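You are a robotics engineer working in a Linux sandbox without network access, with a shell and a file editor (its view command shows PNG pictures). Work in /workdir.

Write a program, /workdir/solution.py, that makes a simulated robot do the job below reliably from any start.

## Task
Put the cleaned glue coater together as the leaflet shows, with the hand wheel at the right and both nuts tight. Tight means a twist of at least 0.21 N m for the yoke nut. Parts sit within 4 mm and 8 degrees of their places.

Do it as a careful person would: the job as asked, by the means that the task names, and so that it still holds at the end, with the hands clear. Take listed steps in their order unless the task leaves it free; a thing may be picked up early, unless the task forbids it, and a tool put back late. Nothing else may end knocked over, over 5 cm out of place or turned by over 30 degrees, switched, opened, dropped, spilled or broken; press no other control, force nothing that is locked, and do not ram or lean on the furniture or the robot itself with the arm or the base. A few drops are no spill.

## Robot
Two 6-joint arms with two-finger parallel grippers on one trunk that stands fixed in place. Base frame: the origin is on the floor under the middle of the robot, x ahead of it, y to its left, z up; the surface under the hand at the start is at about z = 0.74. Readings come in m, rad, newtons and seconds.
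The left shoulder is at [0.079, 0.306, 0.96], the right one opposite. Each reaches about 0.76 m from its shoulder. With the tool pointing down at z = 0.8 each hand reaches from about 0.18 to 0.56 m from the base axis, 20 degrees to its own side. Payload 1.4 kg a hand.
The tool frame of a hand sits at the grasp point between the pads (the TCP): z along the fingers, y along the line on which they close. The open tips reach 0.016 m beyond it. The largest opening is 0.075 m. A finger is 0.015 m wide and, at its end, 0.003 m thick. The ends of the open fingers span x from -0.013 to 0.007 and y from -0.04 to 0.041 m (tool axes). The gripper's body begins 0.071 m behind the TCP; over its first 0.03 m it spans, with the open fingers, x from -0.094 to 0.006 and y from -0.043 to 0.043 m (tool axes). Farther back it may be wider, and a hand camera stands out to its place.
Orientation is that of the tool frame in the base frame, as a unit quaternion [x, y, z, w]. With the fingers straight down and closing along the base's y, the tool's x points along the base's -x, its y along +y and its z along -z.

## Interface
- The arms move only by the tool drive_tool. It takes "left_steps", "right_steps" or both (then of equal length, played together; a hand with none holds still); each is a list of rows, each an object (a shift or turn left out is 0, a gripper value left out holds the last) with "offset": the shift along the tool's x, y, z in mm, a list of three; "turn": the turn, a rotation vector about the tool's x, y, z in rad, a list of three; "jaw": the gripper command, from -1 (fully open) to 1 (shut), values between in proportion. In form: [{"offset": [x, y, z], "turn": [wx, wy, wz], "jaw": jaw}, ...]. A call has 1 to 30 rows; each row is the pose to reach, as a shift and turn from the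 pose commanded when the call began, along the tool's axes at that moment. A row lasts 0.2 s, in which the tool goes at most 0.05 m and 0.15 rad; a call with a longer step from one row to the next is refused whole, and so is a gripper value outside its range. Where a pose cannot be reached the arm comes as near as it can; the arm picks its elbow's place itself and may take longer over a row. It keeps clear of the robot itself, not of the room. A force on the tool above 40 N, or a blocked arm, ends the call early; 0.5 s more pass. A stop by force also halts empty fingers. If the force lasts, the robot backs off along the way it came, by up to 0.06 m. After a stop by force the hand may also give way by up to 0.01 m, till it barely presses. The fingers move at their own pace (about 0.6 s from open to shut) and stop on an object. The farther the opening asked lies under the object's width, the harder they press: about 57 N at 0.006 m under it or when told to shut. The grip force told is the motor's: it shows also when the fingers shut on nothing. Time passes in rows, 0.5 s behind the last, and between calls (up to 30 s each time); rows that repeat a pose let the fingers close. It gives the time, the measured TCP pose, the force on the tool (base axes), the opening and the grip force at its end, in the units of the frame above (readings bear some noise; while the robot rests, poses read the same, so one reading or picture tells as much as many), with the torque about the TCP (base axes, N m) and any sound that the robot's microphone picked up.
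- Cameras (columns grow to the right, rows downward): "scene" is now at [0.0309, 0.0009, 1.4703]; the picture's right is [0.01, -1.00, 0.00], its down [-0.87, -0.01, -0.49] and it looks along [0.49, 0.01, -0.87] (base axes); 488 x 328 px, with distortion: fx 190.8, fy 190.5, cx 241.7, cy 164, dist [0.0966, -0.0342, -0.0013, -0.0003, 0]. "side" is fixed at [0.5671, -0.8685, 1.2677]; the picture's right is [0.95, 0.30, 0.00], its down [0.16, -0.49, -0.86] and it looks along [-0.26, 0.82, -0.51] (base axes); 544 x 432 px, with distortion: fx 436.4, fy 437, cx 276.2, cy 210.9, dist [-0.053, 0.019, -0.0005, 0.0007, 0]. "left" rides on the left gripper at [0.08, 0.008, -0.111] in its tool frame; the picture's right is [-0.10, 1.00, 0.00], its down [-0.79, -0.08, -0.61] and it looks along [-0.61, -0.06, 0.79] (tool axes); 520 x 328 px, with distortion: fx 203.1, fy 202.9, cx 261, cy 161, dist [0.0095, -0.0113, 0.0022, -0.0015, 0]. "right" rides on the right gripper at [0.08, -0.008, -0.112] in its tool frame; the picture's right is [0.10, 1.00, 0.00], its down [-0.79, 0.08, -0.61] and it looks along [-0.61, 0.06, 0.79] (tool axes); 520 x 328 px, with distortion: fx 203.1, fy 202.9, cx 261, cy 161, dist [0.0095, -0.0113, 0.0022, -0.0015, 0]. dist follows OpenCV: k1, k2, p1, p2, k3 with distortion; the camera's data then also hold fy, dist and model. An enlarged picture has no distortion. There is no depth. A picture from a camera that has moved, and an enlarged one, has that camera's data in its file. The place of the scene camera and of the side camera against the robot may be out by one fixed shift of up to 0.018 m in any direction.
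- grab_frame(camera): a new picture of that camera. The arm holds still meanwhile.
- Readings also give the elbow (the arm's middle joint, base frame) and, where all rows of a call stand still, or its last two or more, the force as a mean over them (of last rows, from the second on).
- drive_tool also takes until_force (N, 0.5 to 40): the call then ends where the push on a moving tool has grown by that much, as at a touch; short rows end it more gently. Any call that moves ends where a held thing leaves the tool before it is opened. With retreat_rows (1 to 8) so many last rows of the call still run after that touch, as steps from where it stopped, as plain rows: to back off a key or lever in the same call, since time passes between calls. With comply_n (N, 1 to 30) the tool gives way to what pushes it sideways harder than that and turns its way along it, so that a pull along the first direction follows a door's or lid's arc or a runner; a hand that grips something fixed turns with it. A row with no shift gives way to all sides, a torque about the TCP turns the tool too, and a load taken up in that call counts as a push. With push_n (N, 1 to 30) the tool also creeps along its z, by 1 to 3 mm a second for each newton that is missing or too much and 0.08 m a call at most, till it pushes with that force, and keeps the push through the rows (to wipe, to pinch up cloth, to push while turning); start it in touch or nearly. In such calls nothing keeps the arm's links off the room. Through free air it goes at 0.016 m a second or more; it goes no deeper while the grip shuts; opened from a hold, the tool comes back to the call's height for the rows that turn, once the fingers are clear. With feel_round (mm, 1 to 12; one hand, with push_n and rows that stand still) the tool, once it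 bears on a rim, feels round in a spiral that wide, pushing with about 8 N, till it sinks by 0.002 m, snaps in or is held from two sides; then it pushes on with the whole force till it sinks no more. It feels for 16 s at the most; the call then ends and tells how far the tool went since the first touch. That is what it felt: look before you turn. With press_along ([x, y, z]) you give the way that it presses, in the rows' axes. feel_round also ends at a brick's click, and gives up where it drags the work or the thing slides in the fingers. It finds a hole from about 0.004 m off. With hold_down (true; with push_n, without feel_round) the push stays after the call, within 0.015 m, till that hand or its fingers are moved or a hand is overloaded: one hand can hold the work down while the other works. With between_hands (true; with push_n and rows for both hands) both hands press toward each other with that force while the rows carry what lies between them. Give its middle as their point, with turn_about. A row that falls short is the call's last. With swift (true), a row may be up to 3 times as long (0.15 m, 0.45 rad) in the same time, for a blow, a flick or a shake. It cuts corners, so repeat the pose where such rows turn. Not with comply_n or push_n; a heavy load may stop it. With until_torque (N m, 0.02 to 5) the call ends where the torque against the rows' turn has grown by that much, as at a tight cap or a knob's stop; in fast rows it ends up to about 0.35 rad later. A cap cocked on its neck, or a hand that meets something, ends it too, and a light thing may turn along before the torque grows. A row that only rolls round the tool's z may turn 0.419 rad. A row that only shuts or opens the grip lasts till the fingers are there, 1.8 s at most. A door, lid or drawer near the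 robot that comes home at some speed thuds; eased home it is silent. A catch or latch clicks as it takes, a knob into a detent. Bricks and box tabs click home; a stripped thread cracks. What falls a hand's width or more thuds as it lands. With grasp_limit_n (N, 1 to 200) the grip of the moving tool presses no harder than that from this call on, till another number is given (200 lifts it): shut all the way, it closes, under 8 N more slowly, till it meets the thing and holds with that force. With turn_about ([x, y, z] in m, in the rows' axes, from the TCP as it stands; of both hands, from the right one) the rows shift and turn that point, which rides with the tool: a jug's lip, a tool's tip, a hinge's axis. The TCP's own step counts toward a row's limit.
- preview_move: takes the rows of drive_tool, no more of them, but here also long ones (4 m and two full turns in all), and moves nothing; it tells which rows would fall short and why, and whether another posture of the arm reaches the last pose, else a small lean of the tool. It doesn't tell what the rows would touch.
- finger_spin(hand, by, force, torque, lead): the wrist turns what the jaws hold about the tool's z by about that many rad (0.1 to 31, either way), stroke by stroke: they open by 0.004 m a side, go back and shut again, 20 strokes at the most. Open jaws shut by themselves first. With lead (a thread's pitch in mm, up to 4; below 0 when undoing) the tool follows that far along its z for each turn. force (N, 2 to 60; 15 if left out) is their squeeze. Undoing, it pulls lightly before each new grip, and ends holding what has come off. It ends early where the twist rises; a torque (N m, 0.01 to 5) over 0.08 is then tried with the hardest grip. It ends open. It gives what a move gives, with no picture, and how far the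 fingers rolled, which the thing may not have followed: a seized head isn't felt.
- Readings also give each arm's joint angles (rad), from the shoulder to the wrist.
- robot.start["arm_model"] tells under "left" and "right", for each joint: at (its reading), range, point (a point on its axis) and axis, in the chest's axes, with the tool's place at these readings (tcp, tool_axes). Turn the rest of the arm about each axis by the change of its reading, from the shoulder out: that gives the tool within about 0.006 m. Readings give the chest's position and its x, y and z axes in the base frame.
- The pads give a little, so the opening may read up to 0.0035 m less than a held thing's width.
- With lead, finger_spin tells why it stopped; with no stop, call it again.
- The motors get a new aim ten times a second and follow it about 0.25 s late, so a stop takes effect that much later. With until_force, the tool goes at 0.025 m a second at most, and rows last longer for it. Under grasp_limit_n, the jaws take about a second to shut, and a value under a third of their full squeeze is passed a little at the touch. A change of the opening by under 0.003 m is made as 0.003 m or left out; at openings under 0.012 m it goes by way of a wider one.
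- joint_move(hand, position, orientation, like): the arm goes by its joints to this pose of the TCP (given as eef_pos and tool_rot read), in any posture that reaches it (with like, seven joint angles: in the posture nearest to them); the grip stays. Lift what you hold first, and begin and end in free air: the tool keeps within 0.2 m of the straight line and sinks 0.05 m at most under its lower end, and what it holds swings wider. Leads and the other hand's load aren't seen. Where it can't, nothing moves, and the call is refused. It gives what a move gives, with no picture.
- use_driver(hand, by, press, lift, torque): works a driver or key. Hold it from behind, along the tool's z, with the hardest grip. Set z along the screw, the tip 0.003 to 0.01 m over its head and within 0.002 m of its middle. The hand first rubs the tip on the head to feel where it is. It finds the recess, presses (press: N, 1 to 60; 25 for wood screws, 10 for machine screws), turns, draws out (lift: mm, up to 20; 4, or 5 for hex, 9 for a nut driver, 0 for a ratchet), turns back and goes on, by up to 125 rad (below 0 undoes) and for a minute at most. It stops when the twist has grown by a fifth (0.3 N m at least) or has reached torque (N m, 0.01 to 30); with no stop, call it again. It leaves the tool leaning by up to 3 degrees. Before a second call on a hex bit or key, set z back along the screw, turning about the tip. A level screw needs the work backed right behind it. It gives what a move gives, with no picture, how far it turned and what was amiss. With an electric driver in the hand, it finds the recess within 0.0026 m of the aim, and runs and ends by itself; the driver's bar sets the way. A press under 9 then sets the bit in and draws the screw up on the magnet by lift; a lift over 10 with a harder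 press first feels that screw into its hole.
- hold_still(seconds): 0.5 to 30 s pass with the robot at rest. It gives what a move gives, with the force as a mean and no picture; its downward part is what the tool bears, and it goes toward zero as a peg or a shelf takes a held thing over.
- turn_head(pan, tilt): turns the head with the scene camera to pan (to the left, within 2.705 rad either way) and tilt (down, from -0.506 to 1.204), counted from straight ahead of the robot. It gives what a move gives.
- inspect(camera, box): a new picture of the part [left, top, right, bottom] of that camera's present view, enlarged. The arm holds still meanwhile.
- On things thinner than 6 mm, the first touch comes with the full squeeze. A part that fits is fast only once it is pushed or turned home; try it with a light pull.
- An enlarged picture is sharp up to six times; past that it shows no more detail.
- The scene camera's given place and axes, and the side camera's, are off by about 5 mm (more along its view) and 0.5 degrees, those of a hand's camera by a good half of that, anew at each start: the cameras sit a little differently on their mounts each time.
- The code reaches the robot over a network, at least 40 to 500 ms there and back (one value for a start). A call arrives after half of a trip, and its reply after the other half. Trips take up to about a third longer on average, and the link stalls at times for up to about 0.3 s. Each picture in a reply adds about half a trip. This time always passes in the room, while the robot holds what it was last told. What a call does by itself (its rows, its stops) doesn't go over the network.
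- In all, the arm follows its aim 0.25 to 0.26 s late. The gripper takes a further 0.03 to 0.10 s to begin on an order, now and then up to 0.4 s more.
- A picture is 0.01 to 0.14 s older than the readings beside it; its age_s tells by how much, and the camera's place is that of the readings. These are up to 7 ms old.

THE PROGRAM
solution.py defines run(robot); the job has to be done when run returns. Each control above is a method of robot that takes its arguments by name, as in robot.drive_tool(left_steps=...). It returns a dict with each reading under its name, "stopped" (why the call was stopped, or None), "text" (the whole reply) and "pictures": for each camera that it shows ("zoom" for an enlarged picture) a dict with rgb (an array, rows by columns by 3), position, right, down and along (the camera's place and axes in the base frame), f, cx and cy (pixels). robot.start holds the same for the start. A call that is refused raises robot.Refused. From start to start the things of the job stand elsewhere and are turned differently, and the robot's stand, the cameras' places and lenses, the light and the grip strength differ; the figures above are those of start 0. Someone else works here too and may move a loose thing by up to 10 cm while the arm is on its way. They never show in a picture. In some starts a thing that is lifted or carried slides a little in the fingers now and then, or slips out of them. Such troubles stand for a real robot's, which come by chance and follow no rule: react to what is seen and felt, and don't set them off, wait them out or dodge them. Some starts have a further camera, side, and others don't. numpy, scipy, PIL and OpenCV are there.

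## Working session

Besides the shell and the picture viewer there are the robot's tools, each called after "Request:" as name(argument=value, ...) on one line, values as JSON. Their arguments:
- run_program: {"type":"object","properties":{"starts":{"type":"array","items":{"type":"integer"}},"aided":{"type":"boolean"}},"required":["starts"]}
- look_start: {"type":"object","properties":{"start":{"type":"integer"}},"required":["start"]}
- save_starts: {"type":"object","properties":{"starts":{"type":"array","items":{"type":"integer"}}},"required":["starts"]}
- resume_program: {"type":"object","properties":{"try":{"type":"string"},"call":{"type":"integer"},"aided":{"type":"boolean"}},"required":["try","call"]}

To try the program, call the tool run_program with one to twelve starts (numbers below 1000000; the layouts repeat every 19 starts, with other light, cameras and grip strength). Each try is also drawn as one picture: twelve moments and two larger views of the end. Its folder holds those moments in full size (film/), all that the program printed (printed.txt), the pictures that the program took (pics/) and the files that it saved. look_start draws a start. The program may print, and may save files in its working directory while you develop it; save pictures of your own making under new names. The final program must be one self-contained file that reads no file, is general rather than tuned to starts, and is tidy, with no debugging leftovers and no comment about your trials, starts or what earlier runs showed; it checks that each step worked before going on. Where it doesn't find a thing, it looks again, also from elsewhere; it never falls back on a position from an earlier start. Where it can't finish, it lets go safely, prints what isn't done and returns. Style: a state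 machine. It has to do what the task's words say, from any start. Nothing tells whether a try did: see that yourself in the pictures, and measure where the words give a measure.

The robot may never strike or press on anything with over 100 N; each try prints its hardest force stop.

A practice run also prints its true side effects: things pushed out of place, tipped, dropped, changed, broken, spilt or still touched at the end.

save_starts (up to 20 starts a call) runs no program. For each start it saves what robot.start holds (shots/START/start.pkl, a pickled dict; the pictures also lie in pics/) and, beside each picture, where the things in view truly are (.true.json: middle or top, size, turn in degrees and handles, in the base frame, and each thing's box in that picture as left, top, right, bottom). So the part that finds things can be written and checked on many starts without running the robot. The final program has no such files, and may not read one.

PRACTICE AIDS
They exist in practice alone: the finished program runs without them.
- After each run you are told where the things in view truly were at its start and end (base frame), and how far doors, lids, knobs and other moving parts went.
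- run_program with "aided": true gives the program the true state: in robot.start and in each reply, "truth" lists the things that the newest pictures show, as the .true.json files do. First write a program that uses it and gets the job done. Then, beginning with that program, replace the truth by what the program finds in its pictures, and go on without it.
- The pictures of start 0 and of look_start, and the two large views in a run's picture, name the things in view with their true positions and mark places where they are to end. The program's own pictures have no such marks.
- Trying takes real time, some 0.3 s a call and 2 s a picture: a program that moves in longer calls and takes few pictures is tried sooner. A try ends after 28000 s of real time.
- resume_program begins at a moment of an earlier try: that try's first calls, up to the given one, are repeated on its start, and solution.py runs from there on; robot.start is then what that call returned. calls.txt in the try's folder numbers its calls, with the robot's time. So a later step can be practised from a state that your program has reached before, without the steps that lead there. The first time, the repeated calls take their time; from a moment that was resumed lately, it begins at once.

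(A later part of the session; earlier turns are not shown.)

View /workdir/runs/040_start132/film.png

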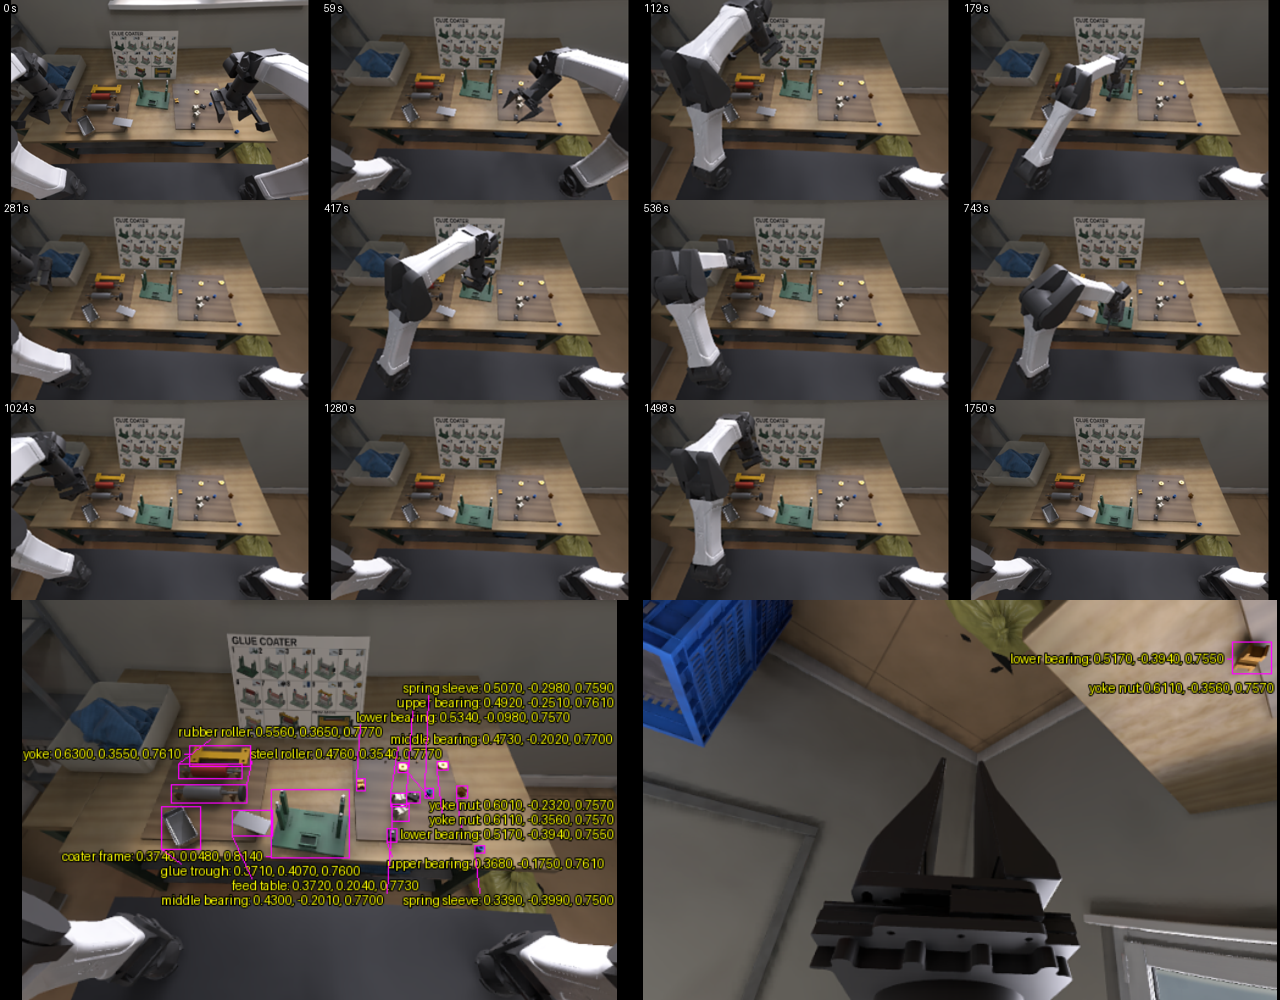

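```bash
cd /workdir; cat runs/040_start132/printed.txt; ls runs/040_start132; ls runs/040_start132/pics | wc -l; head -150 runs/040_start132/calls.txt | cut -c1-200; wc -l src/*; cat pm.py
```

```text
pull: the left arm was stopped: stopped in row 5 (left hand): the arm was blocked; the commanded pose is now the measured one
inspect: the trough is not where it was
inspect: the trough is not where it was
inspect: the trough is not where it was
rake: the trough is out of reach
inspect: the trough is not where it was
inspect: the trough is not where it was
inspect: the trough is not where it was
inspect: the trough is not where it was
inspect: the trough is not where it was
choose: no way is found to bring the trough to its place
recover: something is in the right arm's way
recover: something is in the right arm's way
Not done: trough, lower bearing, lower bearing, steel roller, middle bearing, middle bearing, rubber roller, upper bearing, upper bearing, sleeve, sleeve, yoke, nut, nut, feed table
calls.txt
film
film.png
pics
printed.txt
solution.py
578
1 0.8 s joint_move
2 5.0 s drive_tool
3 5.7 s joint_move
4 10.3 s drive_tool
5 11.4 s turn_head
6 11.4 s grab_frame
7 11.5 s inspect
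8 11.6 s inspect
9 11.7 s inspect
10 11.8 s inspect
11 11.9 s inspect
12 12.0 s inspect
13 12.1 s inspect
14 12.2 s inspect
15 12.3 s inspect
16 12.4 s inspect
17 12.5 s inspect
18 12.6 s inspect
19 12.7 s inspect
20 12.8 s inspect
21 12.9 s inspect
22 48.3 s drive_tool
23 49.9 s drive_tool
24 49.9 s inspect
25 51.3 s drive_tool
26 51.4 s inspect
27 53.5 s drive_tool
28 53.5 s inspect
29 59.4 s drive_tool
30 59.5 s inspect
31 66.3 s drive_tool
32 69.0 s drive_tool
33 69.1 s inspect
34 75.9 s drive_tool
35 79.5 s drive_tool
36 79.5 s inspect
37 86.5 s drive_tool
38 88.2 s drive_tool
39 88.3 s inspect
40 93.9 s drive_tool
41 94.0 s inspect
42 98.9 s drive_tool
43 98.9 s inspect
44 104.7 s drive_tool
45 111.6 s drive_tool
46 113.2 s drive_tool
47 113.2 s inspect
48 114.8 s drive_tool
49 114.9 s inspect
50 117.3 s drive_tool
51 117.4 s inspect
52 122.5 s drive_tool
53 122.6 s inspect
54 128.1 s drive_tool
55 128.1 s inspect
56 135.0 s drive_tool
57 136.6 s drive_tool
58 136.7 s inspect
59 141.5 s drive_tool
60 141.5 s inspect
61 148.4 s drive_tool
62 149.8 s drive_tool
63 149.8 s inspect
64 154.6 s drive_tool
65 154.7 s inspect
66 159.5 s drive_tool
67 159.6 s inspect
68 159.7 s inspect
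69 167.2 s drive_tool
70 167.2 s inspect
71 170.3 s drive_tool
72 171.3 s drive_tool
73 172.3 s drive_tool
74 173.2 s drive_tool
75 174.6 s drive_tool
76 177.8 s drive_tool
77 179.4 s drive_tool
78 180.9 s drive_tool
79 182.5 s drive_tool
80 184.1 s drive_tool
81 185.7 s drive_tool
82 187.7 s drive_tool
83 188.5 s joint_move
84 194.1 s drive_tool
85 195.1 s drive_tool
86 196.4 s drive_tool
87 198.6 s drive_tool
88 205.2 s drive_tool
89 205.3 s inspect
90 205.4 s inspect
91 205.5 s inspect
92 205.6 s inspect
93 205.7 s inspect
94 205.8 s inspect
95 205.9 s inspect
96 206.0 s inspect
97 206.1 s inspect
98 206.2 s inspect
99 206.2 s inspect
100 206.3 s inspect
101 206.4 s inspect
102 206.5 s inspect
103 206.6 s inspect
104 218.2 s drive_tool
105 218.2 s inspect
106 224.9 s drive_tool
107 225.8 s drive_tool
108 225.9 s inspect
109 239.4 s drive_tool
110 241.2 s drive_tool
111 247.8 s drive_tool
112 249.8 s drive_tool
113 249.8 s inspect
114 249.9 s inspect
115 250.0 s inspect
116 250.1 s inspect
117 250.2 s inspect
118 250.3 s inspect
119 250.4 s inspect
120 250.5 s inspect
121 250.6 s inspect
122 250.7 s inspect
123 250.8 s inspect
124 250.9 s inspect
125 251.0 s inspect
126 251.1 s inspect
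127 251.2 s inspect
128 265.9 s drive_tool
129 265.9 s inspect
130 270.9 s drive_tool
131 271.0 s inspect
132 280.6 s drive_tool
133 284.6 s drive_tool
134 285.6 s joint_move
135 291.4 s drive_tool
136 291.4 s inspect
137 303.3 s drive_tool
138 310.1 s drive_tool
139 313.3 s drive_tool
140 313.4 s inspect
141 325.5 s drive_tool
142 328.6 s drive_tool
143 334.0 s drive_tool
144 334.0 s inspect
145 342.4 s drive_tool
146 342.4 s inspect
147 350.8 s drive_tool
148 357.7 s drive_tool
149 360.1 s drive_tool
150 360.1 s inspect
   275 src/a_geom.py
   305 src/b_parts.py
   253 src/c_see.py
   302 src/d_reach.py
   403 src/e_plan.py
   311 src/f_arm.py
   347 src/g_measure.py
   306 src/h_survey.py
   228 src/i_fit.py
   400 src/j_job.py
   111 src/x_dev.py
  3241 total
import sys,glob,cv2,numpy as np,os
run,lo,hi=sys.argv[1],int(sys.argv[2]),int(sys.argv[3]); cols=int(sys.argv[4]) if len(sys.argv)>4 else 4
ps=sorted((int(os.path.basename(p).split('_')[0]),p) for p in glob.glob(f'/workdir/runs/{run}/pics/*.png') if '_zoom' in p)
calls=[int(l.split()[0]) for l in open(f'/workdir/runs/{run}/calls.txt') if l.strip().endswith('inspect')]
print(len(ps),len(calls))
ims=[]
for n,(_,p) in zip(calls,ps):
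    if lo<=n<=hi:
        im=cv2.resize(cv2.imread(p),(400,252)); cv2.putText(im,str(n),(4,20),0,0.7,(0,255,255),2); ims.append(im)
ims=ims[:20]; ims+=[np.zeros_like(ims[0])]*(-len(ims)%cols)
cv2.imwrite('/workdir/v/a.png',np.vstack([np.hstack(ims[k:k+cols]) for k in range(0,len(ims),cols)]))
```

```bash
cd /workdir; cat src/h_survey.py
```

```text
# ---------------------------------------------------------------- the head camera

WORK_AREA = Shape([box(200, 800, -620, 700, 740, 760)], spacing=500)
SEARCH_AREA = Shape([box(-130, 130, -130, 130, 0, 20)], spacing=500)


def panorama(robot, camera, points, zoom):
    """One picture of these points, put together from enlarged ones."""
    pixels = camera.project(points)[0]
    low, high = (np.clip(p, 0, camera.size) for p in (pixels.min(0) - 4, pixels.max(0) + 4))
    tile = np.round(camera.size / zoom)
    counts = np.ceil((high - low) / (tile - 3)).astype(int)
    start = np.clip((low + high - counts * (tile - 3)) / 2, 0, None)
    views = []
    for k in itertools.product(*map(range, counts)):
        corner = np.minimum(start + np.array(k) * (tile - 3), camera.size - tile)
        reply = robot.inspect(camera="scene", box=[int(v) for v in np.r_[corner, corner + tile]])
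        views.append(View(reply["pictures"]["zoom"]))
    f = camera.f * zoom
    low = np.min([-v.centre / v.f * f for v in views], 0)
    high = np.max([(v.size - v.centre) / v.f * f for v in views], 0)
    size = tuple((high - low).astype(int))
    total, weight = np.zeros((*size[::-1], 3), np.float32), np.zeros(size[::-1], np.float32)
    for view in views:
        warp = np.c_[np.eye(2) * f / view.f, -low - view.centre * f / view.f]
        inner = np.pad(np.ones(view.size[::-1] - 4, np.float32), 2)
        share = cv2.warpAffine(cv2.distanceTransform(inner.astype(np.uint8), cv2.DIST_C, 3), warp, size)
        total += cv2.warpAffine(view.rgb, warp, size, borderMode=cv2.BORDER_REPLICATE) * share[..., None]
        weight += share
    rgb = (total / np.maximum(weight, 1e-6)[..., None]).astype(np.uint8)
    rgb = cv2.inpaint(rgb, (weight == 0).astype(np.uint8), 1, cv2.INPAINT_TELEA)
    return View({"rgb": rgb, "f": f, "cx": -low[0], "cy": -low[1]}, views[0].T)


def from_above(view):
    """The level of the mats in a view, as a far camera straight above would see it."""
    level, size = TABLE_Z + MAT_HEIGHT, np.array([720, 400])
    top = View({"rgb": np.zeros((*size[::-1], 3), np.uint8), "f": 5000, "cx": size[0] / 2, "cy": size[1] / 2},
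               pose((0.52, 0.03, level + 10), np.c_[-EY, -EX, -EZ]))
    grid = np.stack(np.meshgrid(*map(np.arange, size)), -1)
    pixels = view.project(top.on_level(grid, level))[0].astype(np.float32)
    top.rgb = cv2.remap(cv2.GaussianBlur(view.rgb, (0, 0), 0.8), pixels, None, cv2.INTER_LINEAR,
                        borderMode=cv2.BORDER_REPLICATE)
    return top


def silhouette(view, shape, T):
    """Which pixels of a view a placed shape covers."""
    mask = np.zeros(view.size[::-1], np.uint8)
    for piece in shape.pieces:
        points = apply(T, piece)
        ahead = (points - view.eye) @ view.T[:3, 2] - 0.02
        a, b = np.nonzero((ahead[:, None] > 0) & (ahead < 0))
        cuts = points[a] + (points[b] - points[a]) * (ahead[a] / (ahead[a] - ahead[b]))[:, None]
        if ahead.max() > 0:
            pixels = view.project(np.vstack([points[ahead > 0], cuts]))[0]
            cv2.fillConvexPoly(mask, cv2.convexHull(np.round(pixels).astype(np.int32)), 1)
    return mask


def greenish(colours):
    return (colours[..., 1] < -0.3) & (colours[..., 2] > 0.9 * colours[..., 1])


def level(T, z=TABLE_Z):
    """The upright pose at a height that is nearest to a pose."""
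    return pose(np.r_[T[:2, 3], z], rot(EZ * yaw_of(T)))


def spot_frame(view, bodies):
    """The best fit of the frame, with the parts in it, to one of the largest green things in the work area."""
    area = silhouette(view, WORK_AREA, ALONE) > 0
    colours = view.tones() - np.median(view.tones()[area], 0)
    _, _, stats, middles = cv2.connectedComponentsWithStats(
        cv2.morphologyEx((area & greenish(colours)).astype(np.uint8), cv2.MORPH_OPEN, disc(2)))
    known = prior(0.015, (0.01, 0.01, 0.1))
    for blob in np.argsort(-stats[1:, cv2.CC_STAT_AREA])[:3] + 1:
        middle = pose(view.on_level(middles[blob], TABLE_Z + 0.025) - 0.025 * EZ)
        guesses = [middle @ spin @ pose(0.018 * EY) for spin in turns(EZ, 60)]
        matches = slid(view, FRAME.shape, guesses, 0.06, (), 3 * MM)[0]
        found = max((fit([view], bodies, T, known, 9 * MM) for T, _ in matches[:6]), key=lambda f: f.score)
        note("spot frame", found.share, found.T[:3, 3], yaw_of(found.T) / DEG)
        if found.share > 0.48:
            return found.T
    return None


def spot_mats(view, frame):
    """The poses of the mats on either side of the frame."""
    top, mats = from_above(view), []
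    for side in SIDES:
        guesses = [pose((0.48, 0.05 + 0.3 * side, TABLE_Z), rot(EZ * a * DEG)) for a in np.arange(-24, 24.1, 1.5)]
        T = max((top.outlines(2).best(top, MAT, T, 0.2, most=220) for T in guesses), key=lambda s: s[0])[1]
        found = fit([view], [(MAT, ALONE)], level(T), prior((0.01, 0.01, 0.002), (0.004, 0.004, 0.03)), 10 * MM,
                    [(FRAME.shape, frame, 0)])
        note("mat", found.share, found.T[:3, 3], yaw_of(found.T) / DEG)
        if found.share > 0.15:
            mats.append(level(found.T))
    return mats


class Scan:
    """A view of the bench, its colours against those of the mats, and where it shows more than wood."""

    SURE = 0.85

    def __init__(self, view, bench, earlier=None):
        self.view, self.bench = view, bench
        self.scale = view.f / norm(view.eye - view.on_level(view.centre, TABLE_Z))
        blank = np.zeros(view.size[::-1], np.uint8)
        free = sum((silhouette(view, shape, T) for shape, T, _ in view.screens), blank) == 0
        mats = [silhouette(view, MAT, T) for T in bench.mats]
        on_mat = np.minimum(sum(mats, blank), 1)
        regions = [free & (self.grown(mask, 6 * MM) > 0) for mask in (*mats, 1 - on_mat)]
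        beside = regions[-1] & (self.grown(on_mat, 20 * MM) > 0)
        tones = view.tones()
        *usual, of_mats = [np.median(tones[m if m.sum() > 500 else free], 0)
                           for m in (*regions[:-1], beside, free & (on_mat > 0))]
        woods = usual
        for _ in range(4):
            apart = [np.where(region, self.contrast(tones - wood), 9) for region, wood in zip(regions, woods)]
            weights = [(a < 1.5).astype(np.float32) for a in apart]
            woods = [(self.spread(tones * w[..., None]) + 0.03 * wood) / (self.spread(w)[..., None] + 0.03)
                     for w, wood in zip(weights, usual)]
        self.colours, on_frame = tones - of_mats, silhouette(view, FRAME.shape, bench.frame.T)
        self.odd = np.clip(1.25 * (np.min(apart, 0) - 1), 0, 1) * free
        self.odd *= 1 - self.grown(on_frame, 3 * MM) * self.grown(greenish(self.colours).astype(np.uint8), 2 * MM)
        self.unknown = (free & (silhouette(view, WORK_AREA, ALONE) > 0)).astype(np.uint8)
        slopes = sum(cv2.Sobel(tones, cv2.CV_32F, *way) ** 2 for way in ((1, 0), (0, 1))).sum(2)
        self.crisp = slopes / (slopes + 0.3)
        self.covered, self.tried = 1 - free.astype(np.uint8), []
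        for thing in bench.things[1:]:
            self.explain(thing)
        self.on_frame = self.grown(on_frame, 2.5 * MM)
        bulk = (self.odd > 0.3) * (1 - (on_mat | self.on_frame | self.covered))
        bulk = cv2.morphologyEx(bulk, cv2.MORPH_CLOSE, disc(4))
        core = 1 - self.grown(1 - bulk, 42 * MM)
        self.bulk = self.grown(core, 42 * MM) | self.grown(core, 60 * MM) * bulk
        self.unknown *= 1 - self.grown(self.bulk, 3 * MM) * (1 - self.changed(earlier))
        for shape, T in bench.stands:
            self.unknown *= 1 - self.grown(silhouette(view, shape, T), 1.5 * MM)

    @staticmethod
    def contrast(d):
        return np.hypot(np.hypot(d[..., 1] / 0.065, d[..., 2] / 0.085), np.maximum(d[..., 0] / 0.3, -d[..., 0] / 0.6))

    def grown(self, mask, by):
        """A mask, widened by about so many m."""
        return (cv2.distanceTransform(1 - mask, cv2.DIST_L2, 5) <= by * self.scale).astype(np.uint8)

    def spread(self, picture, by=35 * MM):
        """A picture, blurred over about so many m."""
        small = cv2.resize(picture, None, fx=0.25, fy=0.25, interpolation=cv2.INTER_AREA)
        return cv2.resize(cv2.GaussianBlur(small, (0, 0), by * self.scale / 4), picture.shape[1::-1])

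    def changed(self, earlier):
        """Where the view differs from an earlier picture out of the same place."""
        if earlier is None:
            return 0
        apart = tones_of(self.view.rgb, 1.6) - tones_of(cv2.resize(earlier, tuple(self.view.size)), 1.6)
        apart = self.contrast(apart - np.median(apart[::8, ::8], (0, 1))) > 1
        return self.grown(cv2.morphologyEx(apart.astype(np.uint8), cv2.MORPH_OPEN, disc(2)), 3 * MM)

    def explain(self, thing):
        cover = silhouette(self.view, thing.kind.shape, thing.T)
        self.covered |= cover
        self.unknown *= 1 - self.grown(cover, 2.5 * MM)

    def table_edge(self):
        """The line (normal and offset) along which the wood ends toward the robot."""
        y, best = np.arange(-0.35, 0.45, 0.01), []
        near = np.mean([T[0, 3] for T in self.bench.mats or [self.bench.frame.T]]) + MAT.low[0]
        for angle, x in itertools.product(np.arange(-25, 25.1, 1) * DEG, near + np.arange(-0.13, 0.02, 0.004)):
            line = np.c_[x - y * np.tan(angle), y, np.full(len(y), TABLE_Z)]
            pixels = self.view.project(line + np.array([-24, -16, -8, 4, 12, 20])[:, None, None] * MM * EX)[0]
            cols, rows = np.moveaxis(np.clip(pixels, 0, self.view.size - 1).astype(int), -1, 0)
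            odd = self.odd[rows, cols].mean(1)
            best.append((odd[:3].sum() - odd[3:].sum(), np.cos(angle), np.sin(angle), -(x + 0.014) * np.cos(angle)))
        return np.array(max(best)[1:])

    def walls(self):
        """Points on upright walls that rise from the foot of every large thing that is no part."""
        rows, cols = np.nonzero(self.bulk[:-1, ::4] > (self.bulk | self.covered | self.on_frame)[1:, ::4])
        feet = self.view.on_level(np.c_[4 * cols, rows], TABLE_Z)
        feet = feet[(self.bench.inside(feet) > 0.2) & (feet[:, 0] < 0.9) & (np.abs(feet[:, 1]) < 0.9)]
        x, y, _ = (feet - self.view.eye).T
        bearing, distance = np.arctan2(y, x), np.hypot(x, y)
        hidden = (np.abs(bearing[:, None] - bearing) < 2.5 * DEG) & (distance[:, None] > distance + 0.06)
        feet = feet[~hidden.any(1)]
        return (feet + np.arange(0, 0.3, 0.008)[:, None, None] * EZ).reshape(-1, 3)

    def candidates(self, kind, count):
        """The things of a kind that show best where nothing known stands, with their merit."""
        view, bench = self.view, self.bench
        colour, spread = np.reshape(kind.colour, (2, 3)).astype(np.float32)
        like = (0.2 + 0.8 * self.odd) / (1 + (((self.colours - colour) / spread) ** 2).sum(2) / 8) ** 2
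        like *= 1 - 0.5 * self.on_frame
        size = np.sort(kind.shape.high - kind.shape.low)[1]
        heat = self.spread(like * self.unknown, 0.3 * size) * self.spread(self.crisp * self.unknown, 0.4 * size) ** 0.7
        screens, found = [(t.kind.shape, t.T, 0.8 * MM) for t in bench.things], []
        while len(found) < count + 3 and sum(merit > self.SURE for merit, _ in found) < count and heat.max() > 0.01:
            row, col = np.unravel_index(heat.argmax(), heat.shape)
            cv2.circle(heat, (int(col), int(row)), int(0.6 * size * self.scale) + 1, 0, -1)
            place = view.on_level((col, row), TABLE_Z + MAT_HEIGHT + 0.5 * size)
            if bench.inside(place) < 0 or any(k is kind and norm(p - place) < 0.5 * size for k, p in self.tried):
                continue
            self.tried.append((kind, place))
            best = identify(view, bench, kind, place, max(0.8 * kind.shape.radius, 0.014),
                            [s for s in screens if norm(s[1][:3, 3] - place) < 0.25])
            cover = silhouette(view, kind.shape, best.T)
            whole = view.within(view.project(apply(best.T, kind.cloud))[0]).mean() > 0.7
            if whole and cover.any() and all(norm(t.place - best.T[:3, 3]) > 0.6 * size for _, t in found):
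                around = self.grown(cover, 0.15 * size + 2 * MM)
                border = around > self.grown(cover, 2 * MM)
                spill = (self.odd * self.unknown)[border].mean() if border.any() else 1.0
                likeness = like[cover > 0].mean()
                missed = sum(t.kind is kind and norm(t.place - best.T[:3, 3]) < size for t in bench.misses)
                merit = best.share + min(0.5 * likeness, 1.8 * likeness - 0.26) - 0.5 * min(spill, 0.4) - 0.15 * missed
                found.append((merit, Thing(kind, best.T)))
                note("  candidate", kind.name, merit, best.share, likeness, spill, best.T[:3, 3])
                heat *= 1 - around
        return found

    def add_missing(self):
        """Puts on the bench every missing part that shows in this view; gives the doubtful candidates too."""
        bench, found = self.bench, []
        for kinds in (LARGE_PARTS, SMALL_PARTS):
            for least in (self.SURE, 0.72, 0.55):
                found += [f for kind in kinds if bench.lacks(kind) for f in self.candidates(kind, bench.lacks(kind))]
                for merit, thing in sorted(found, key=lambda f: -f[0]):
                    if merit > least and thing.kind in kinds and bench.lacks(thing.kind) and self.is_new(thing):
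                        bench.things.append(thing)
                        self.explain(thing)
                        note("found", thing.kind.name, merit, thing.place)
        return [(merit, thing) for merit, thing in found if self.is_new(thing)]

    def is_new(self, thing):
        return self.covered[silhouette(self.view, thing.kind.shape, thing.T) > 0].mean() < 0.45


class Head:
    """The camera on the head; fix is the motion that makes up for the error of its stated place."""

    GAZES = ((0.03, 1.0), (0.25, 1.15), (-0.2, 0.85))

    def __init__(self, robot):
        self.robot, self.camera, self.fix = robot, None, np.eye(4)

    def look(self, points):
        view = panorama(self.robot, self.camera, points, 5)
        view.correct(self.fix)
        return view

    def survey(self):
        """All that the head sees of the bench."""
        for pan, tilt in self.GAZES:
            self.robot.turn_head(pan=pan, tilt=tilt)
            self.camera, self.fix = View(self.robot.grab_frame(camera="scene")["pictures"]["scene"]), np.eye(4)
            view = self.look(WORK_AREA.corners)
            T = spot_frame(view, [(FRAME.shape, ALONE)])
            if T is not None:
                self.fix = level(T) @ inv(T)
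                view.correct(self.fix)
                return map_bench(view, level(T))
        raise Trouble("the frame is not found")


def map_bench(view, frame):
    bench = Bench(Thing(FRAME, frame))
    bench.mats = spot_mats(view, frame)
    scan = Scan(view, bench)
    bench.front = scan.table_edge()
    scan.add_missing()
    bench.stands, bench.backdrop = [(STANDS[t.kind], t.T) for t in bench.things if t.kind in STANDS], view.rgb
    bench.fixtures = np.vstack([scan.walls()] + [apply(T, PEGS) for T in bench.mats if T[1, 3] < frame[1, 3]]
                               + [apply(T, shape.skin(4 * MM)) for shape, T in bench.stands])
    return bench


def follow_frame(view, bench):
    """Takes over where the frame shows in a view of the head; tells whether it has moved."""
    T, bodies = bench.frame.T, bench.assembly()
    found = fit([view], bodies, T, prior((0.01, 0.01, 0.001), (0.004, 0.004, 0.05)), 15 * MM)
    note("follow frame", found.share, mm(step_between(T, found.T)))
    seen = found.T if found.share > 0.48 else spot_frame(view, bodies)
    if seen is None or norm((seen - T)[:2, 3]) < 6 * MM and angle_between(level(seen), T) < 2 * DEG:
        return False
    bench.move_frame(level(seen))
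    return True


def review(view, bench):
    """Forgets the loose parts that do not show where they were, and looks for all that are missing.

    Gives the candidates that stay doubtful, with their merit.
    """
    for thing in bench.loose():
        shape = thing.kind.shape
        screens = [(t.kind.shape, t.T, 0.8 * MM) for t in bench.things if t is not thing]
        found = fit([view], [(shape, ALONE)], thing.T, prior(2 * MM, 2 * DEG), 5 * MM, screens)
        if found.share < 0.42 and found.expected > 0.3 * Edges(view, shape, thing.T).weight.sum():
            note("forget", thing.kind.name, found.share, thing.place)
            bench.things.remove(thing)
    return Scan(view, bench, bench.backdrop).add_missing()
```

```bash
cd /workdir; cat src/j_job.py
```

```text
# ---------------------------------------------------------------- the job

class State(enum.Enum):
    (SURVEY, CALIBRATE, MAKE_ROOM, PULL, CHOOSE, INSPECT, RAKE, TAKE, SET_DOWN, FIT, CHECK, SCREW,
     RECOVER, SEARCH, FINISH, END) = range(16)


class Job:
    """The state machine.  Each state is a method that returns the next state."""

    PATIENCE = 14

    def __init__(self, robot):
        self.head = Head(robot)
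        self.arms = [Arm(robot, hand) for hand in HANDS]
        self.arms[0].other, self.arms[1].other = self.arms[::-1]
        self.linkages = [arm.linkage for arm in self.arms]
        self.steps = leaflet_steps()
        self.bench = self.thing = self.seat = self.leg = self.berth = None
        self.calibrated = self.in_doubt = False
        self.detours = self.pulls = 0
        self.slack_nuts = []

    def run(self, state=State.SURVEY):
        while state is not State.END:
            checkpoint(self, state)
            try:
                state = getattr(self, state.name.lower())()
            except Trouble as trouble:
                print(f"{state.name.lower()}: {trouble}")
                note("TROUBLE", trouble)
                self.detours += 1
                if isinstance(trouble, Lost) and trouble.thing:
                    self.bench.give_up(trouble.thing)
                elif state in (State.FIT, State.TAKE) and not isinstance(trouble, Slipped):
                    self.leg.shun(self.bench)
                if state is State.FINISH:
                    state = State.END
                else:
                    state = State.RECOVER if self.detours < self.PATIENCE + 4 else State.FINISH
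        self.report()

    @property
    def arm(self):
        return self.arms[self.leg.arm]

    def free_arm(self, index):
        """An arm, once the other one is out of its way."""
        self.arms[1 - index].park(self.bench)
        return self.arms[index]

    def nearer_arm(self, place):
        return self.free_arm(int(np.argmin([norm(place - linkage.shoulder) for linkage in self.linkages])))

    def open_seats(self):
        """The free seats of the leaflet's next step."""
        return next((free for free in ([s for s in step if not s.thing] for step in self.steps) if free), [])

    def survey(self):
        """Finds the frame, the mats, the parts and what else stands in the way."""
        for arm in self.arms:
            arm.rise()
        self.bench = self.head.survey()
        return State.CALIBRATE

    def calibrate(self):
        """Lets each arm learn its errors against the frame."""
        bench = self.bench
        for arm in self.arms:
            calibrate(arm, bench)
            arm.park(bench)
        if follow_frame(self.head.look(extent(FRAME.shape, bench.frame.T)), bench):
            raise Trouble("the frame has moved")
        self.calibrated, self.berth = True, berth(bench)
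        return State.MAKE_ROOM

    def make_room(self):
        """Takes loose parts out of the way on which the frame slides into the arms' reach."""
        bench = self.bench
        if norm(self.berth[:3, 3] - bench.frame.place) > (20 + 8 * self.pulls) * MM and self.pulls < 4:
            reserved = swept(bench.frame.T, self.berth)
            way = cKDTree(reserved[:, :2])
            blocking = [t for t in bench.loose() if way.query(t.cloud[:, :2])[0].min() < 18 * MM]
            if self.clear_away(blocking, reserved):
                return State.TAKE
            if all(way.query(t.cloud[:, :2])[0].min() > 5 * MM for t in blocking):
                return State.PULL
        self.berth = None
        return State.CHOOSE

    def clear_away(self, things, reserved):
        """Plans to take one of these things to a free spot off the reserved points; tells whether there is a way."""
        for thing in things:
            legs = plan_aside(self.bench, self.linkages, thing, reserved)
            if legs:
                self.thing, self.leg = thing, legs[0]
                return True
        return False

    def pull(self):
        """Slides the frame, which is too heavy to lift, toward the robot."""
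        bench, self.thing = self.bench, self.bench.frame
        self.pulls += 1
        self.leg = plan_pull(bench, self.linkages, self.berth)
        note("PULL", bench.frame.place, self.berth[:3, 3], self.leg and (HANDS[self.leg.arm], self.leg.width, inv(bench.frame.T)[:3] @ self.leg.take[:, 3]))
        if not self.leg or not self.grasp():
            return State.MAKE_ROOM
        arm = self.arm
        start, force = arm.tool, 6.0
        goal = shifted(start, (self.leg.goal.T[:3, 3] - bench.frame.place) * (1, 1, 0))
        way = unit(goal[:3, 3] - start[:3, 3])
        for _ in range(30):
            here = np.r_[arm.tool[:2, 3], start[2, 3]]
            left = goal[:3, 3] - here
            if left @ way < 6 * MM or force > 27:
                break
            step = unit(left) * min(norm(left), 15 * MM)
            arm.press((pose(here + step, start[:3, :3]), force * unit(left) + 10 * EZ), pace=4 * MM)
            force += 150 * (here + step - arm.tool[:3, 3]) @ unit(left)
            note("  pull", force, mm(step_between(goal, arm.tool)))
        arm.relax()
        arm.relax()
        self.let_go(arm, self.leg.opening)
        find_frame(arm, bench)
        return State.MAKE_ROOM

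    def choose(self):
        """Picks the leaflet's next part and the way to its seat."""
        bench, seats = self.bench, self.open_seats()
        if self.detours > self.PATIENCE or not (seats or self.slack_nuts):
            return State.FINISH
        if self.in_doubt:
            return State.SEARCH
        if self.berth is not None:
            return State.MAKE_ROOM
        if self.slack_nuts:
            return State.SCREW
        loose = bench.loose(seats[0].kind)
        if not loose:
            self.detours, bench.misses = self.detours + 2, []
            raise Lost(f"no {seats[0].kind.name} is in sight")
        for thing, seat in itertools.product(loose, seats):
            if not thing.inspected and norm(thing.place - apply(bench.frame.T, seat.at[:3, 3])) < 12 * MM:
                self.thing, self.seat = thing, seat
                return State.CHECK
        plans = [(*plan(bench, self.linkages, thing, seats), thing) for thing in loose]
        legs, _, self.thing = max(plans, key=lambda p: p[1] + 2 * (p[2] is self.thing))
        doubtful = self.thing.T[2, 2] < 0.8 and self.thing.kind in (LOWER, UPPER, NUT)
        if legs and (self.thing.inspected or not doubtful):
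            self.leg = legs[0]
            note("PLAN", self.thing.kind.name, len(legs), HANDS[self.leg.arm], self.leg.width * 1000, _, np.degrees(np.arccos(-self.leg.take[2, 2])), np.degrees(np.arccos(-self.leg.leave[2, 2])))
            return State.TAKE
        if not self.thing.inspected:
            return State.INSPECT
        self.detours += 1
        place = self.thing.place
        legs = plan_fetch(bench, self.linkages, self.thing) if self.thing.kind in SMALL_PARTS else None
        if legs and norm(legs[0].goal.T[:3, 3] - place) > 30 * MM:
            self.leg = legs[0]
            note("FETCH", HANDS[self.leg.arm], self.leg.goal.T[:3, 3])
            return State.TAKE
        if min(norm(place - linkage.shoulder) for linkage in self.linkages) > 0.62:
            return State.RAKE
        if self.clear_away(*obstacles(bench, self.linkages, self.thing, seats)):
            return State.TAKE
        raise Trouble(f"no way is found to bring the {self.thing.kind.name} to its place")

    def inspect(self):
        """Looks at a loose part from close by and from two sides."""
        bench, thing = self.bench, self.thing
        arm, views = self.nearer_arm(thing.place), []
        for _ in tour(arm, bench, thing, 4):
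            views.append(arm.look(extent(thing.kind.shape, thing.T), 40 * MM))
            if len(views) == 2:
                break
        found = recognise(views, bench, thing, 42 * MM)
        if found.share < 0.47:
            raise Lost(f"the {thing.kind.name} is not where it was", thing)
        thing.T, thing.inspected = found.T, True
        return State.CHOOSE

    def rake(self):
        """Drags a part that lies out of the fingers' reach nearer, with a fingertip on its top."""
        bench, thing = self.bench, self.thing
        way = plan_rake(bench, self.linkages, thing)
        if not way:
            raise Trouble(f"the {thing.kind.name} is out of reach")
        arm, touch, drag = self.free_arm(way[0]), way[1], way[2]
        note("RAKE", drag / MM, np.degrees(np.arccos(-touch[2, 2])), arm.linkage.joints(touch))
        arm.opening = 0.0
        arm.travel(bench, shifted(touch, 20 * MM * EZ + 20 * MM * unit(drag)))
        found = recognise([arm.look(extent(thing.kind.shape, thing.T), 15 * MM)], bench, thing, 12 * MM)
        miss = found.T[:3, 3] - thing.place
        if found.share < 0.4 or norm(miss) > 15 * MM:
            raise Lost(f"the {thing.kind.name} is not where it was", thing)
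        touch = shifted(touch, miss)
        arm.move(shifted(touch, 14 * MM * EZ), shifted(touch, 5 * MM * EZ), pace=4 * MM)
        arm.settle(shifted(touch, 5 * MM * EZ))
        note("  over", mm(step_between(touch, arm.tool)))
        arm.press((touch, -3 * EZ), pace=2 * MM)
        note("  touch", mm(step_between(touch, arm.tool)))
        arm.press((shifted(touch, drag), 2 * unit(drag) - 3 * EZ), pace=3 * MM)
        note("  dragged", mm(step_between(touch, arm.tool)))
        arm.press((shifted(arm.tool, 25 * MM * EZ), NO_PUSH))
        thing.T = shifted(found.T, 0.7 * drag)
        return State.INSPECT

    def grasp(self):
        """Looks at the thing from close by and shuts the fingers on it, unless it lies otherwise than planned."""
        bench, thing, leg = self.bench, self.thing, self.leg
        arm, hold = self.free_arm(leg.arm), inv(thing.T) @ leg.take
        arm.opening = leg.opening
        arm.travel(bench, backed(leg.take, STAND_OFF))
        found = measure_loose(arm, bench, thing)
        miss = step_between(thing.T, found)
        thing.T = found
        if norm(miss[:3]) > 8 * MM or norm(miss[3:]) > 8 * DEG:
            self.detours += 0.5
            return False
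        goal = thing.T @ hold
        arm.move(backed(goal, 35 * MM), backed(goal, 20 * MM), goal, pace=6 * MM)
        arm.settle(goal)
        note("  settled", mm(step_between(goal, arm.tool)))
        arm.grip = inv(arm.tool) @ thing.T
        arm.grip[1, 3] = inv(hold)[1, 3]
        arm.set_jaws(0.0)
        note("  gap", arm.gap / MM, leg.width / MM)
        arm.held, arm.held_gap = thing, arm.gap
        sound = abs(arm.gap - leg.width + 1 * MM) < 3.5 * MM if leg.start.kind is thing.kind else arm.gap > 5 * MM
        if not sound:
            self.let_go(arm, leg.opening)
            raise Trouble(f"the {thing.kind.name} does not sit right in the fingers")
        return True

    def let_go(self, arm, opening):
        if arm.held is self.bench.frame:
            self.bench.move_frame(level(arm.load))
        else:
            arm.held.T, arm.held.inspected = arm.load, False
        arm.held = None
        arm.relax()
        arm.set_jaws(opening)
        if arm.gap < opening - 1.5 * MM:
            arm.set_jaws(arm.gap - 3 * MM)
        arm.withdraw()

    def take(self):
        """Picks the part up and measures it in the fingers."""
        if not self.grasp():
            return State.CHOOSE
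        arm = self.arm
        arm.move(shifted(arm.tool, self.leg.start.lift * EZ))
        view = arm.look(extent(self.thing.kind.shape, arm.load), 6 * MM)
        if not measure_grip(arm, self.bench, view, 2 * MM) and arm.gap < 3 * MM:
            raise Trouble(f"the {self.thing.kind.name} is not in the fingers")
        return State.FIT if isinstance(self.leg.goal, SeatStation) else State.SET_DOWN

    def put(self, arm, rest, tool):
        """Sets the held part down in a pose that the tool was to reach."""
        thing = arm.held
        goal = thing.kind.nearest(rest, tool @ arm.grip)
        if thing.kind.axis is not None:
            goal[:3, :3] = swing(tool[:3, :3] @ arm.grip[:3, :3] @ thing.kind.axis,
                                 goal[:3, :3] @ thing.kind.axis) @ tool[:3, :3] @ arm.grip[:3, :3]
        arm.travel(self.bench, shifted(goal, LIFT * EZ) @ inv(arm.grip))
        measure_grip(arm, self.bench, arm.look(extent(thing.kind.shape, arm.load), 8 * MM), 1.5 * MM)
        arm.press((shifted(goal, -3 * MM * EZ) @ inv(arm.grip), NO_PUSH), pace=5 * MM)
        note("set down", mm(step_between(goal, arm.load)))
        self.let_go(arm, self.leg.opening)
        thing.T = shifted(goal, (thing.place - goal[:3, 3]) * (1, 1, 0))

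    def set_down(self):
        self.put(self.arm, self.leg.goal.T, self.leg.leave)
        self.detours += 1
        return State.CHOOSE

    def fit(self):
        """Brings the held part into its seat and lets go of it."""
        fitting = Fitting(self.arm, self.bench, self.leg)
        fitting.enter()
        fitting.lower()
        self.let_go(self.arm, self.leg.width + fitting.seat.spare)
        self.seat = fitting.seat
        return State.CHECK

    def check(self):
        """Looks whether the part that was let go sits in its seat."""
        bench, thing, seat = self.bench, self.thing, self.seat
        seat.tries += 1
        busy = [arm for arm in self.arms if not arm.parked]
        T = find_in_seat(busy[0] if busy else self.free_arm(seat.tries % 2), bench, thing, seat)
        if T is None:
            raise Lost(f"the {thing.kind.name} does not show in its seat", thing if seat.tries % 2 == 0 else None)
        if seat.off(inv(bench.frame.T) @ T) >= 1:
            note("NOT SEATED")
            thing.T, thing.inspected = T, True
            self.detours += 1
            return State.CHOOSE
        thing.seat, seat.thing, self.detours = seat, thing, 0
        thing.T = shifted(thing.T, (T[:3, 3] - thing.place) * (0.6, 0.6, 1 if thing.kind is NUT else 0.6))
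        if thing.kind is NUT:
            self.slack_nuts = [seat] + [t.seat for t in bench.things if t.kind is NUT and t.seat and t is not thing]
        return State.CHOOSE

    def screw(self):
        """Tightens a nut; the first one is tried again after the second."""
        seat = self.slack_nuts[0]
        strokes = plan_strokes(self.bench, self.linkages, seat)
        if not strokes:
            raise Trouble("no arm can turn the nut")
        arm, tools = strokes[int(self.detours) % len(strokes)]
        note("STROKES", arm, len(tools), np.degrees(np.arccos(-tools[0, 2, 2])))
        Screwing(self.free_arm(arm), self.bench, seat, tools).tighten()
        self.detours = 0
        self.slack_nuts.pop(0)
        return State.CHOOSE

    def recover(self):
        """Empties the hands and takes them clear of the work."""
        if not self.calibrated:
            return State.SURVEY
        self.in_doubt = True
        for arm in self.arms:
            if not arm.parked:
                self.empty(arm)
        return State.CHOOSE

    def empty(self, arm):
        """Sets down what a hand still holds, and draws the hand back."""
        bench, thing = self.bench, arm.held
        arm.relax()
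        if thing is bench.frame:
            return self.let_go(arm, self.leg.opening)
        if thing and arm.gap < 3 * MM:
            view = arm.look(extent(thing.kind.shape, arm.load), 8 * MM)
            if self.leg.width > 6 * MM or not measure_grip(arm, bench, view, 2 * MM):
                bench.things.remove(thing)
                thing = arm.held = None
        if not thing:
            if arm.opening < arm.gap - 3 * MM:
                arm.set_jaws(min(arm.gap + 12 * MM, WIDEST))
            return arm.withdraw(35 * MM)
        lift = bench.frame.place[2] + STUD_TOP * MM + 10 * MM if bench.in_frame(arm.load) else TABLE_Z + LIFT
        arm.press((shifted(arm.tool, max(lift - thing.kind.lowest(arm.load), 0) * EZ), NO_PUSH), pace=5 * MM)
        measure_grip(arm, bench, arm.look(extent(thing.kind.shape, arm.load), 10 * MM), 3 * MM)
        rest = plan_release(bench, arm.linkage, thing, arm.grip, self.leg.opening, self.leg.start.T)
        if not rest:
            raise Trouble(f"there is no place to set the {thing.kind.name} down")
        self.put(arm, *rest)

    def search(self):
        """Looks over the bench anew with the head and, for a part that it does not see, with the hands."""
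        bench = self.bench
        for arm in self.arms:
            arm.park(bench)
        view = self.head.look(WORK_AREA.corners)
        if follow_frame(view, bench) and len(bench.assembly()) == 1:
            self.berth, self.pulls = berth(bench), 0
        suspects = review(view, bench)
        self.in_doubt, seats = False, self.open_seats()
        if not seats or bench.loose(seats[0].kind):
            return State.CHOOSE
        kind = seats[0].kind
        suspects = [(merit, thing) for merit, thing in suspects if thing.kind is kind]
        around = apply(bench.frame.T, np.array([(0, 0.1, 0), (0, -0.1, 0), (0.13, 0, 0), (-0.13, 0, 0)]))
        places = [*around, *(apply(T, (x, 0, 0)) for T in bench.mats for x in (-0.1, 0.12))]
        for place in places * all(merit < 0.48 for merit, _ in suspects):
            arm = self.nearer_arm(place)
            for _ in tour(arm, bench, Thing(SLEEVE, pose(place + 0.02 * EZ)), 1, steep=3):
                scan = Scan(arm.look(place[None], 0.12), bench)
                scan.unknown *= silhouette(scan.view, SEARCH_AREA, pose(place))
                suspects += [found for found in scan.candidates(kind, 1) if scan.is_new(found[1])]
            if any(merit > 0.72 for merit, _ in suspects):
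                break
        if not suspects:
            return State.CHOOSE
        self.thing = max(suspects, key=lambda s: s[0])[1]
        bench.things.append(self.thing)
        return State.INSPECT

    def finish(self):
        """Leaves both hands empty and clear of the work."""
        for arm in self.arms if self.bench else ():
            if arm.held:
                below = self.bench.height_of(arm.held.kind, arm.load) if arm.held is not self.bench.frame else 0
                for _ in range(int(below / (5 * MM)) + 2):
                    height = arm.tool[2, 3]
                    arm.press((shifted(arm.tool, -5 * MM * EZ), NO_PUSH))
                    if height - arm.tool[2, 3] < 1.5 * MM:
                        break
                self.let_go(arm, self.leg.opening)
            arm.park(self.bench)
        return State.END

    def report(self):
        missing = [seat.kind.name for step in self.steps for seat in step if not seat.thing]
        missing += ["tightening a nut"] * len(self.slack_nuts)
        print("Not done: " + ", ".join(missing) if missing else "The glue coater is together and both nuts are tight.")
```

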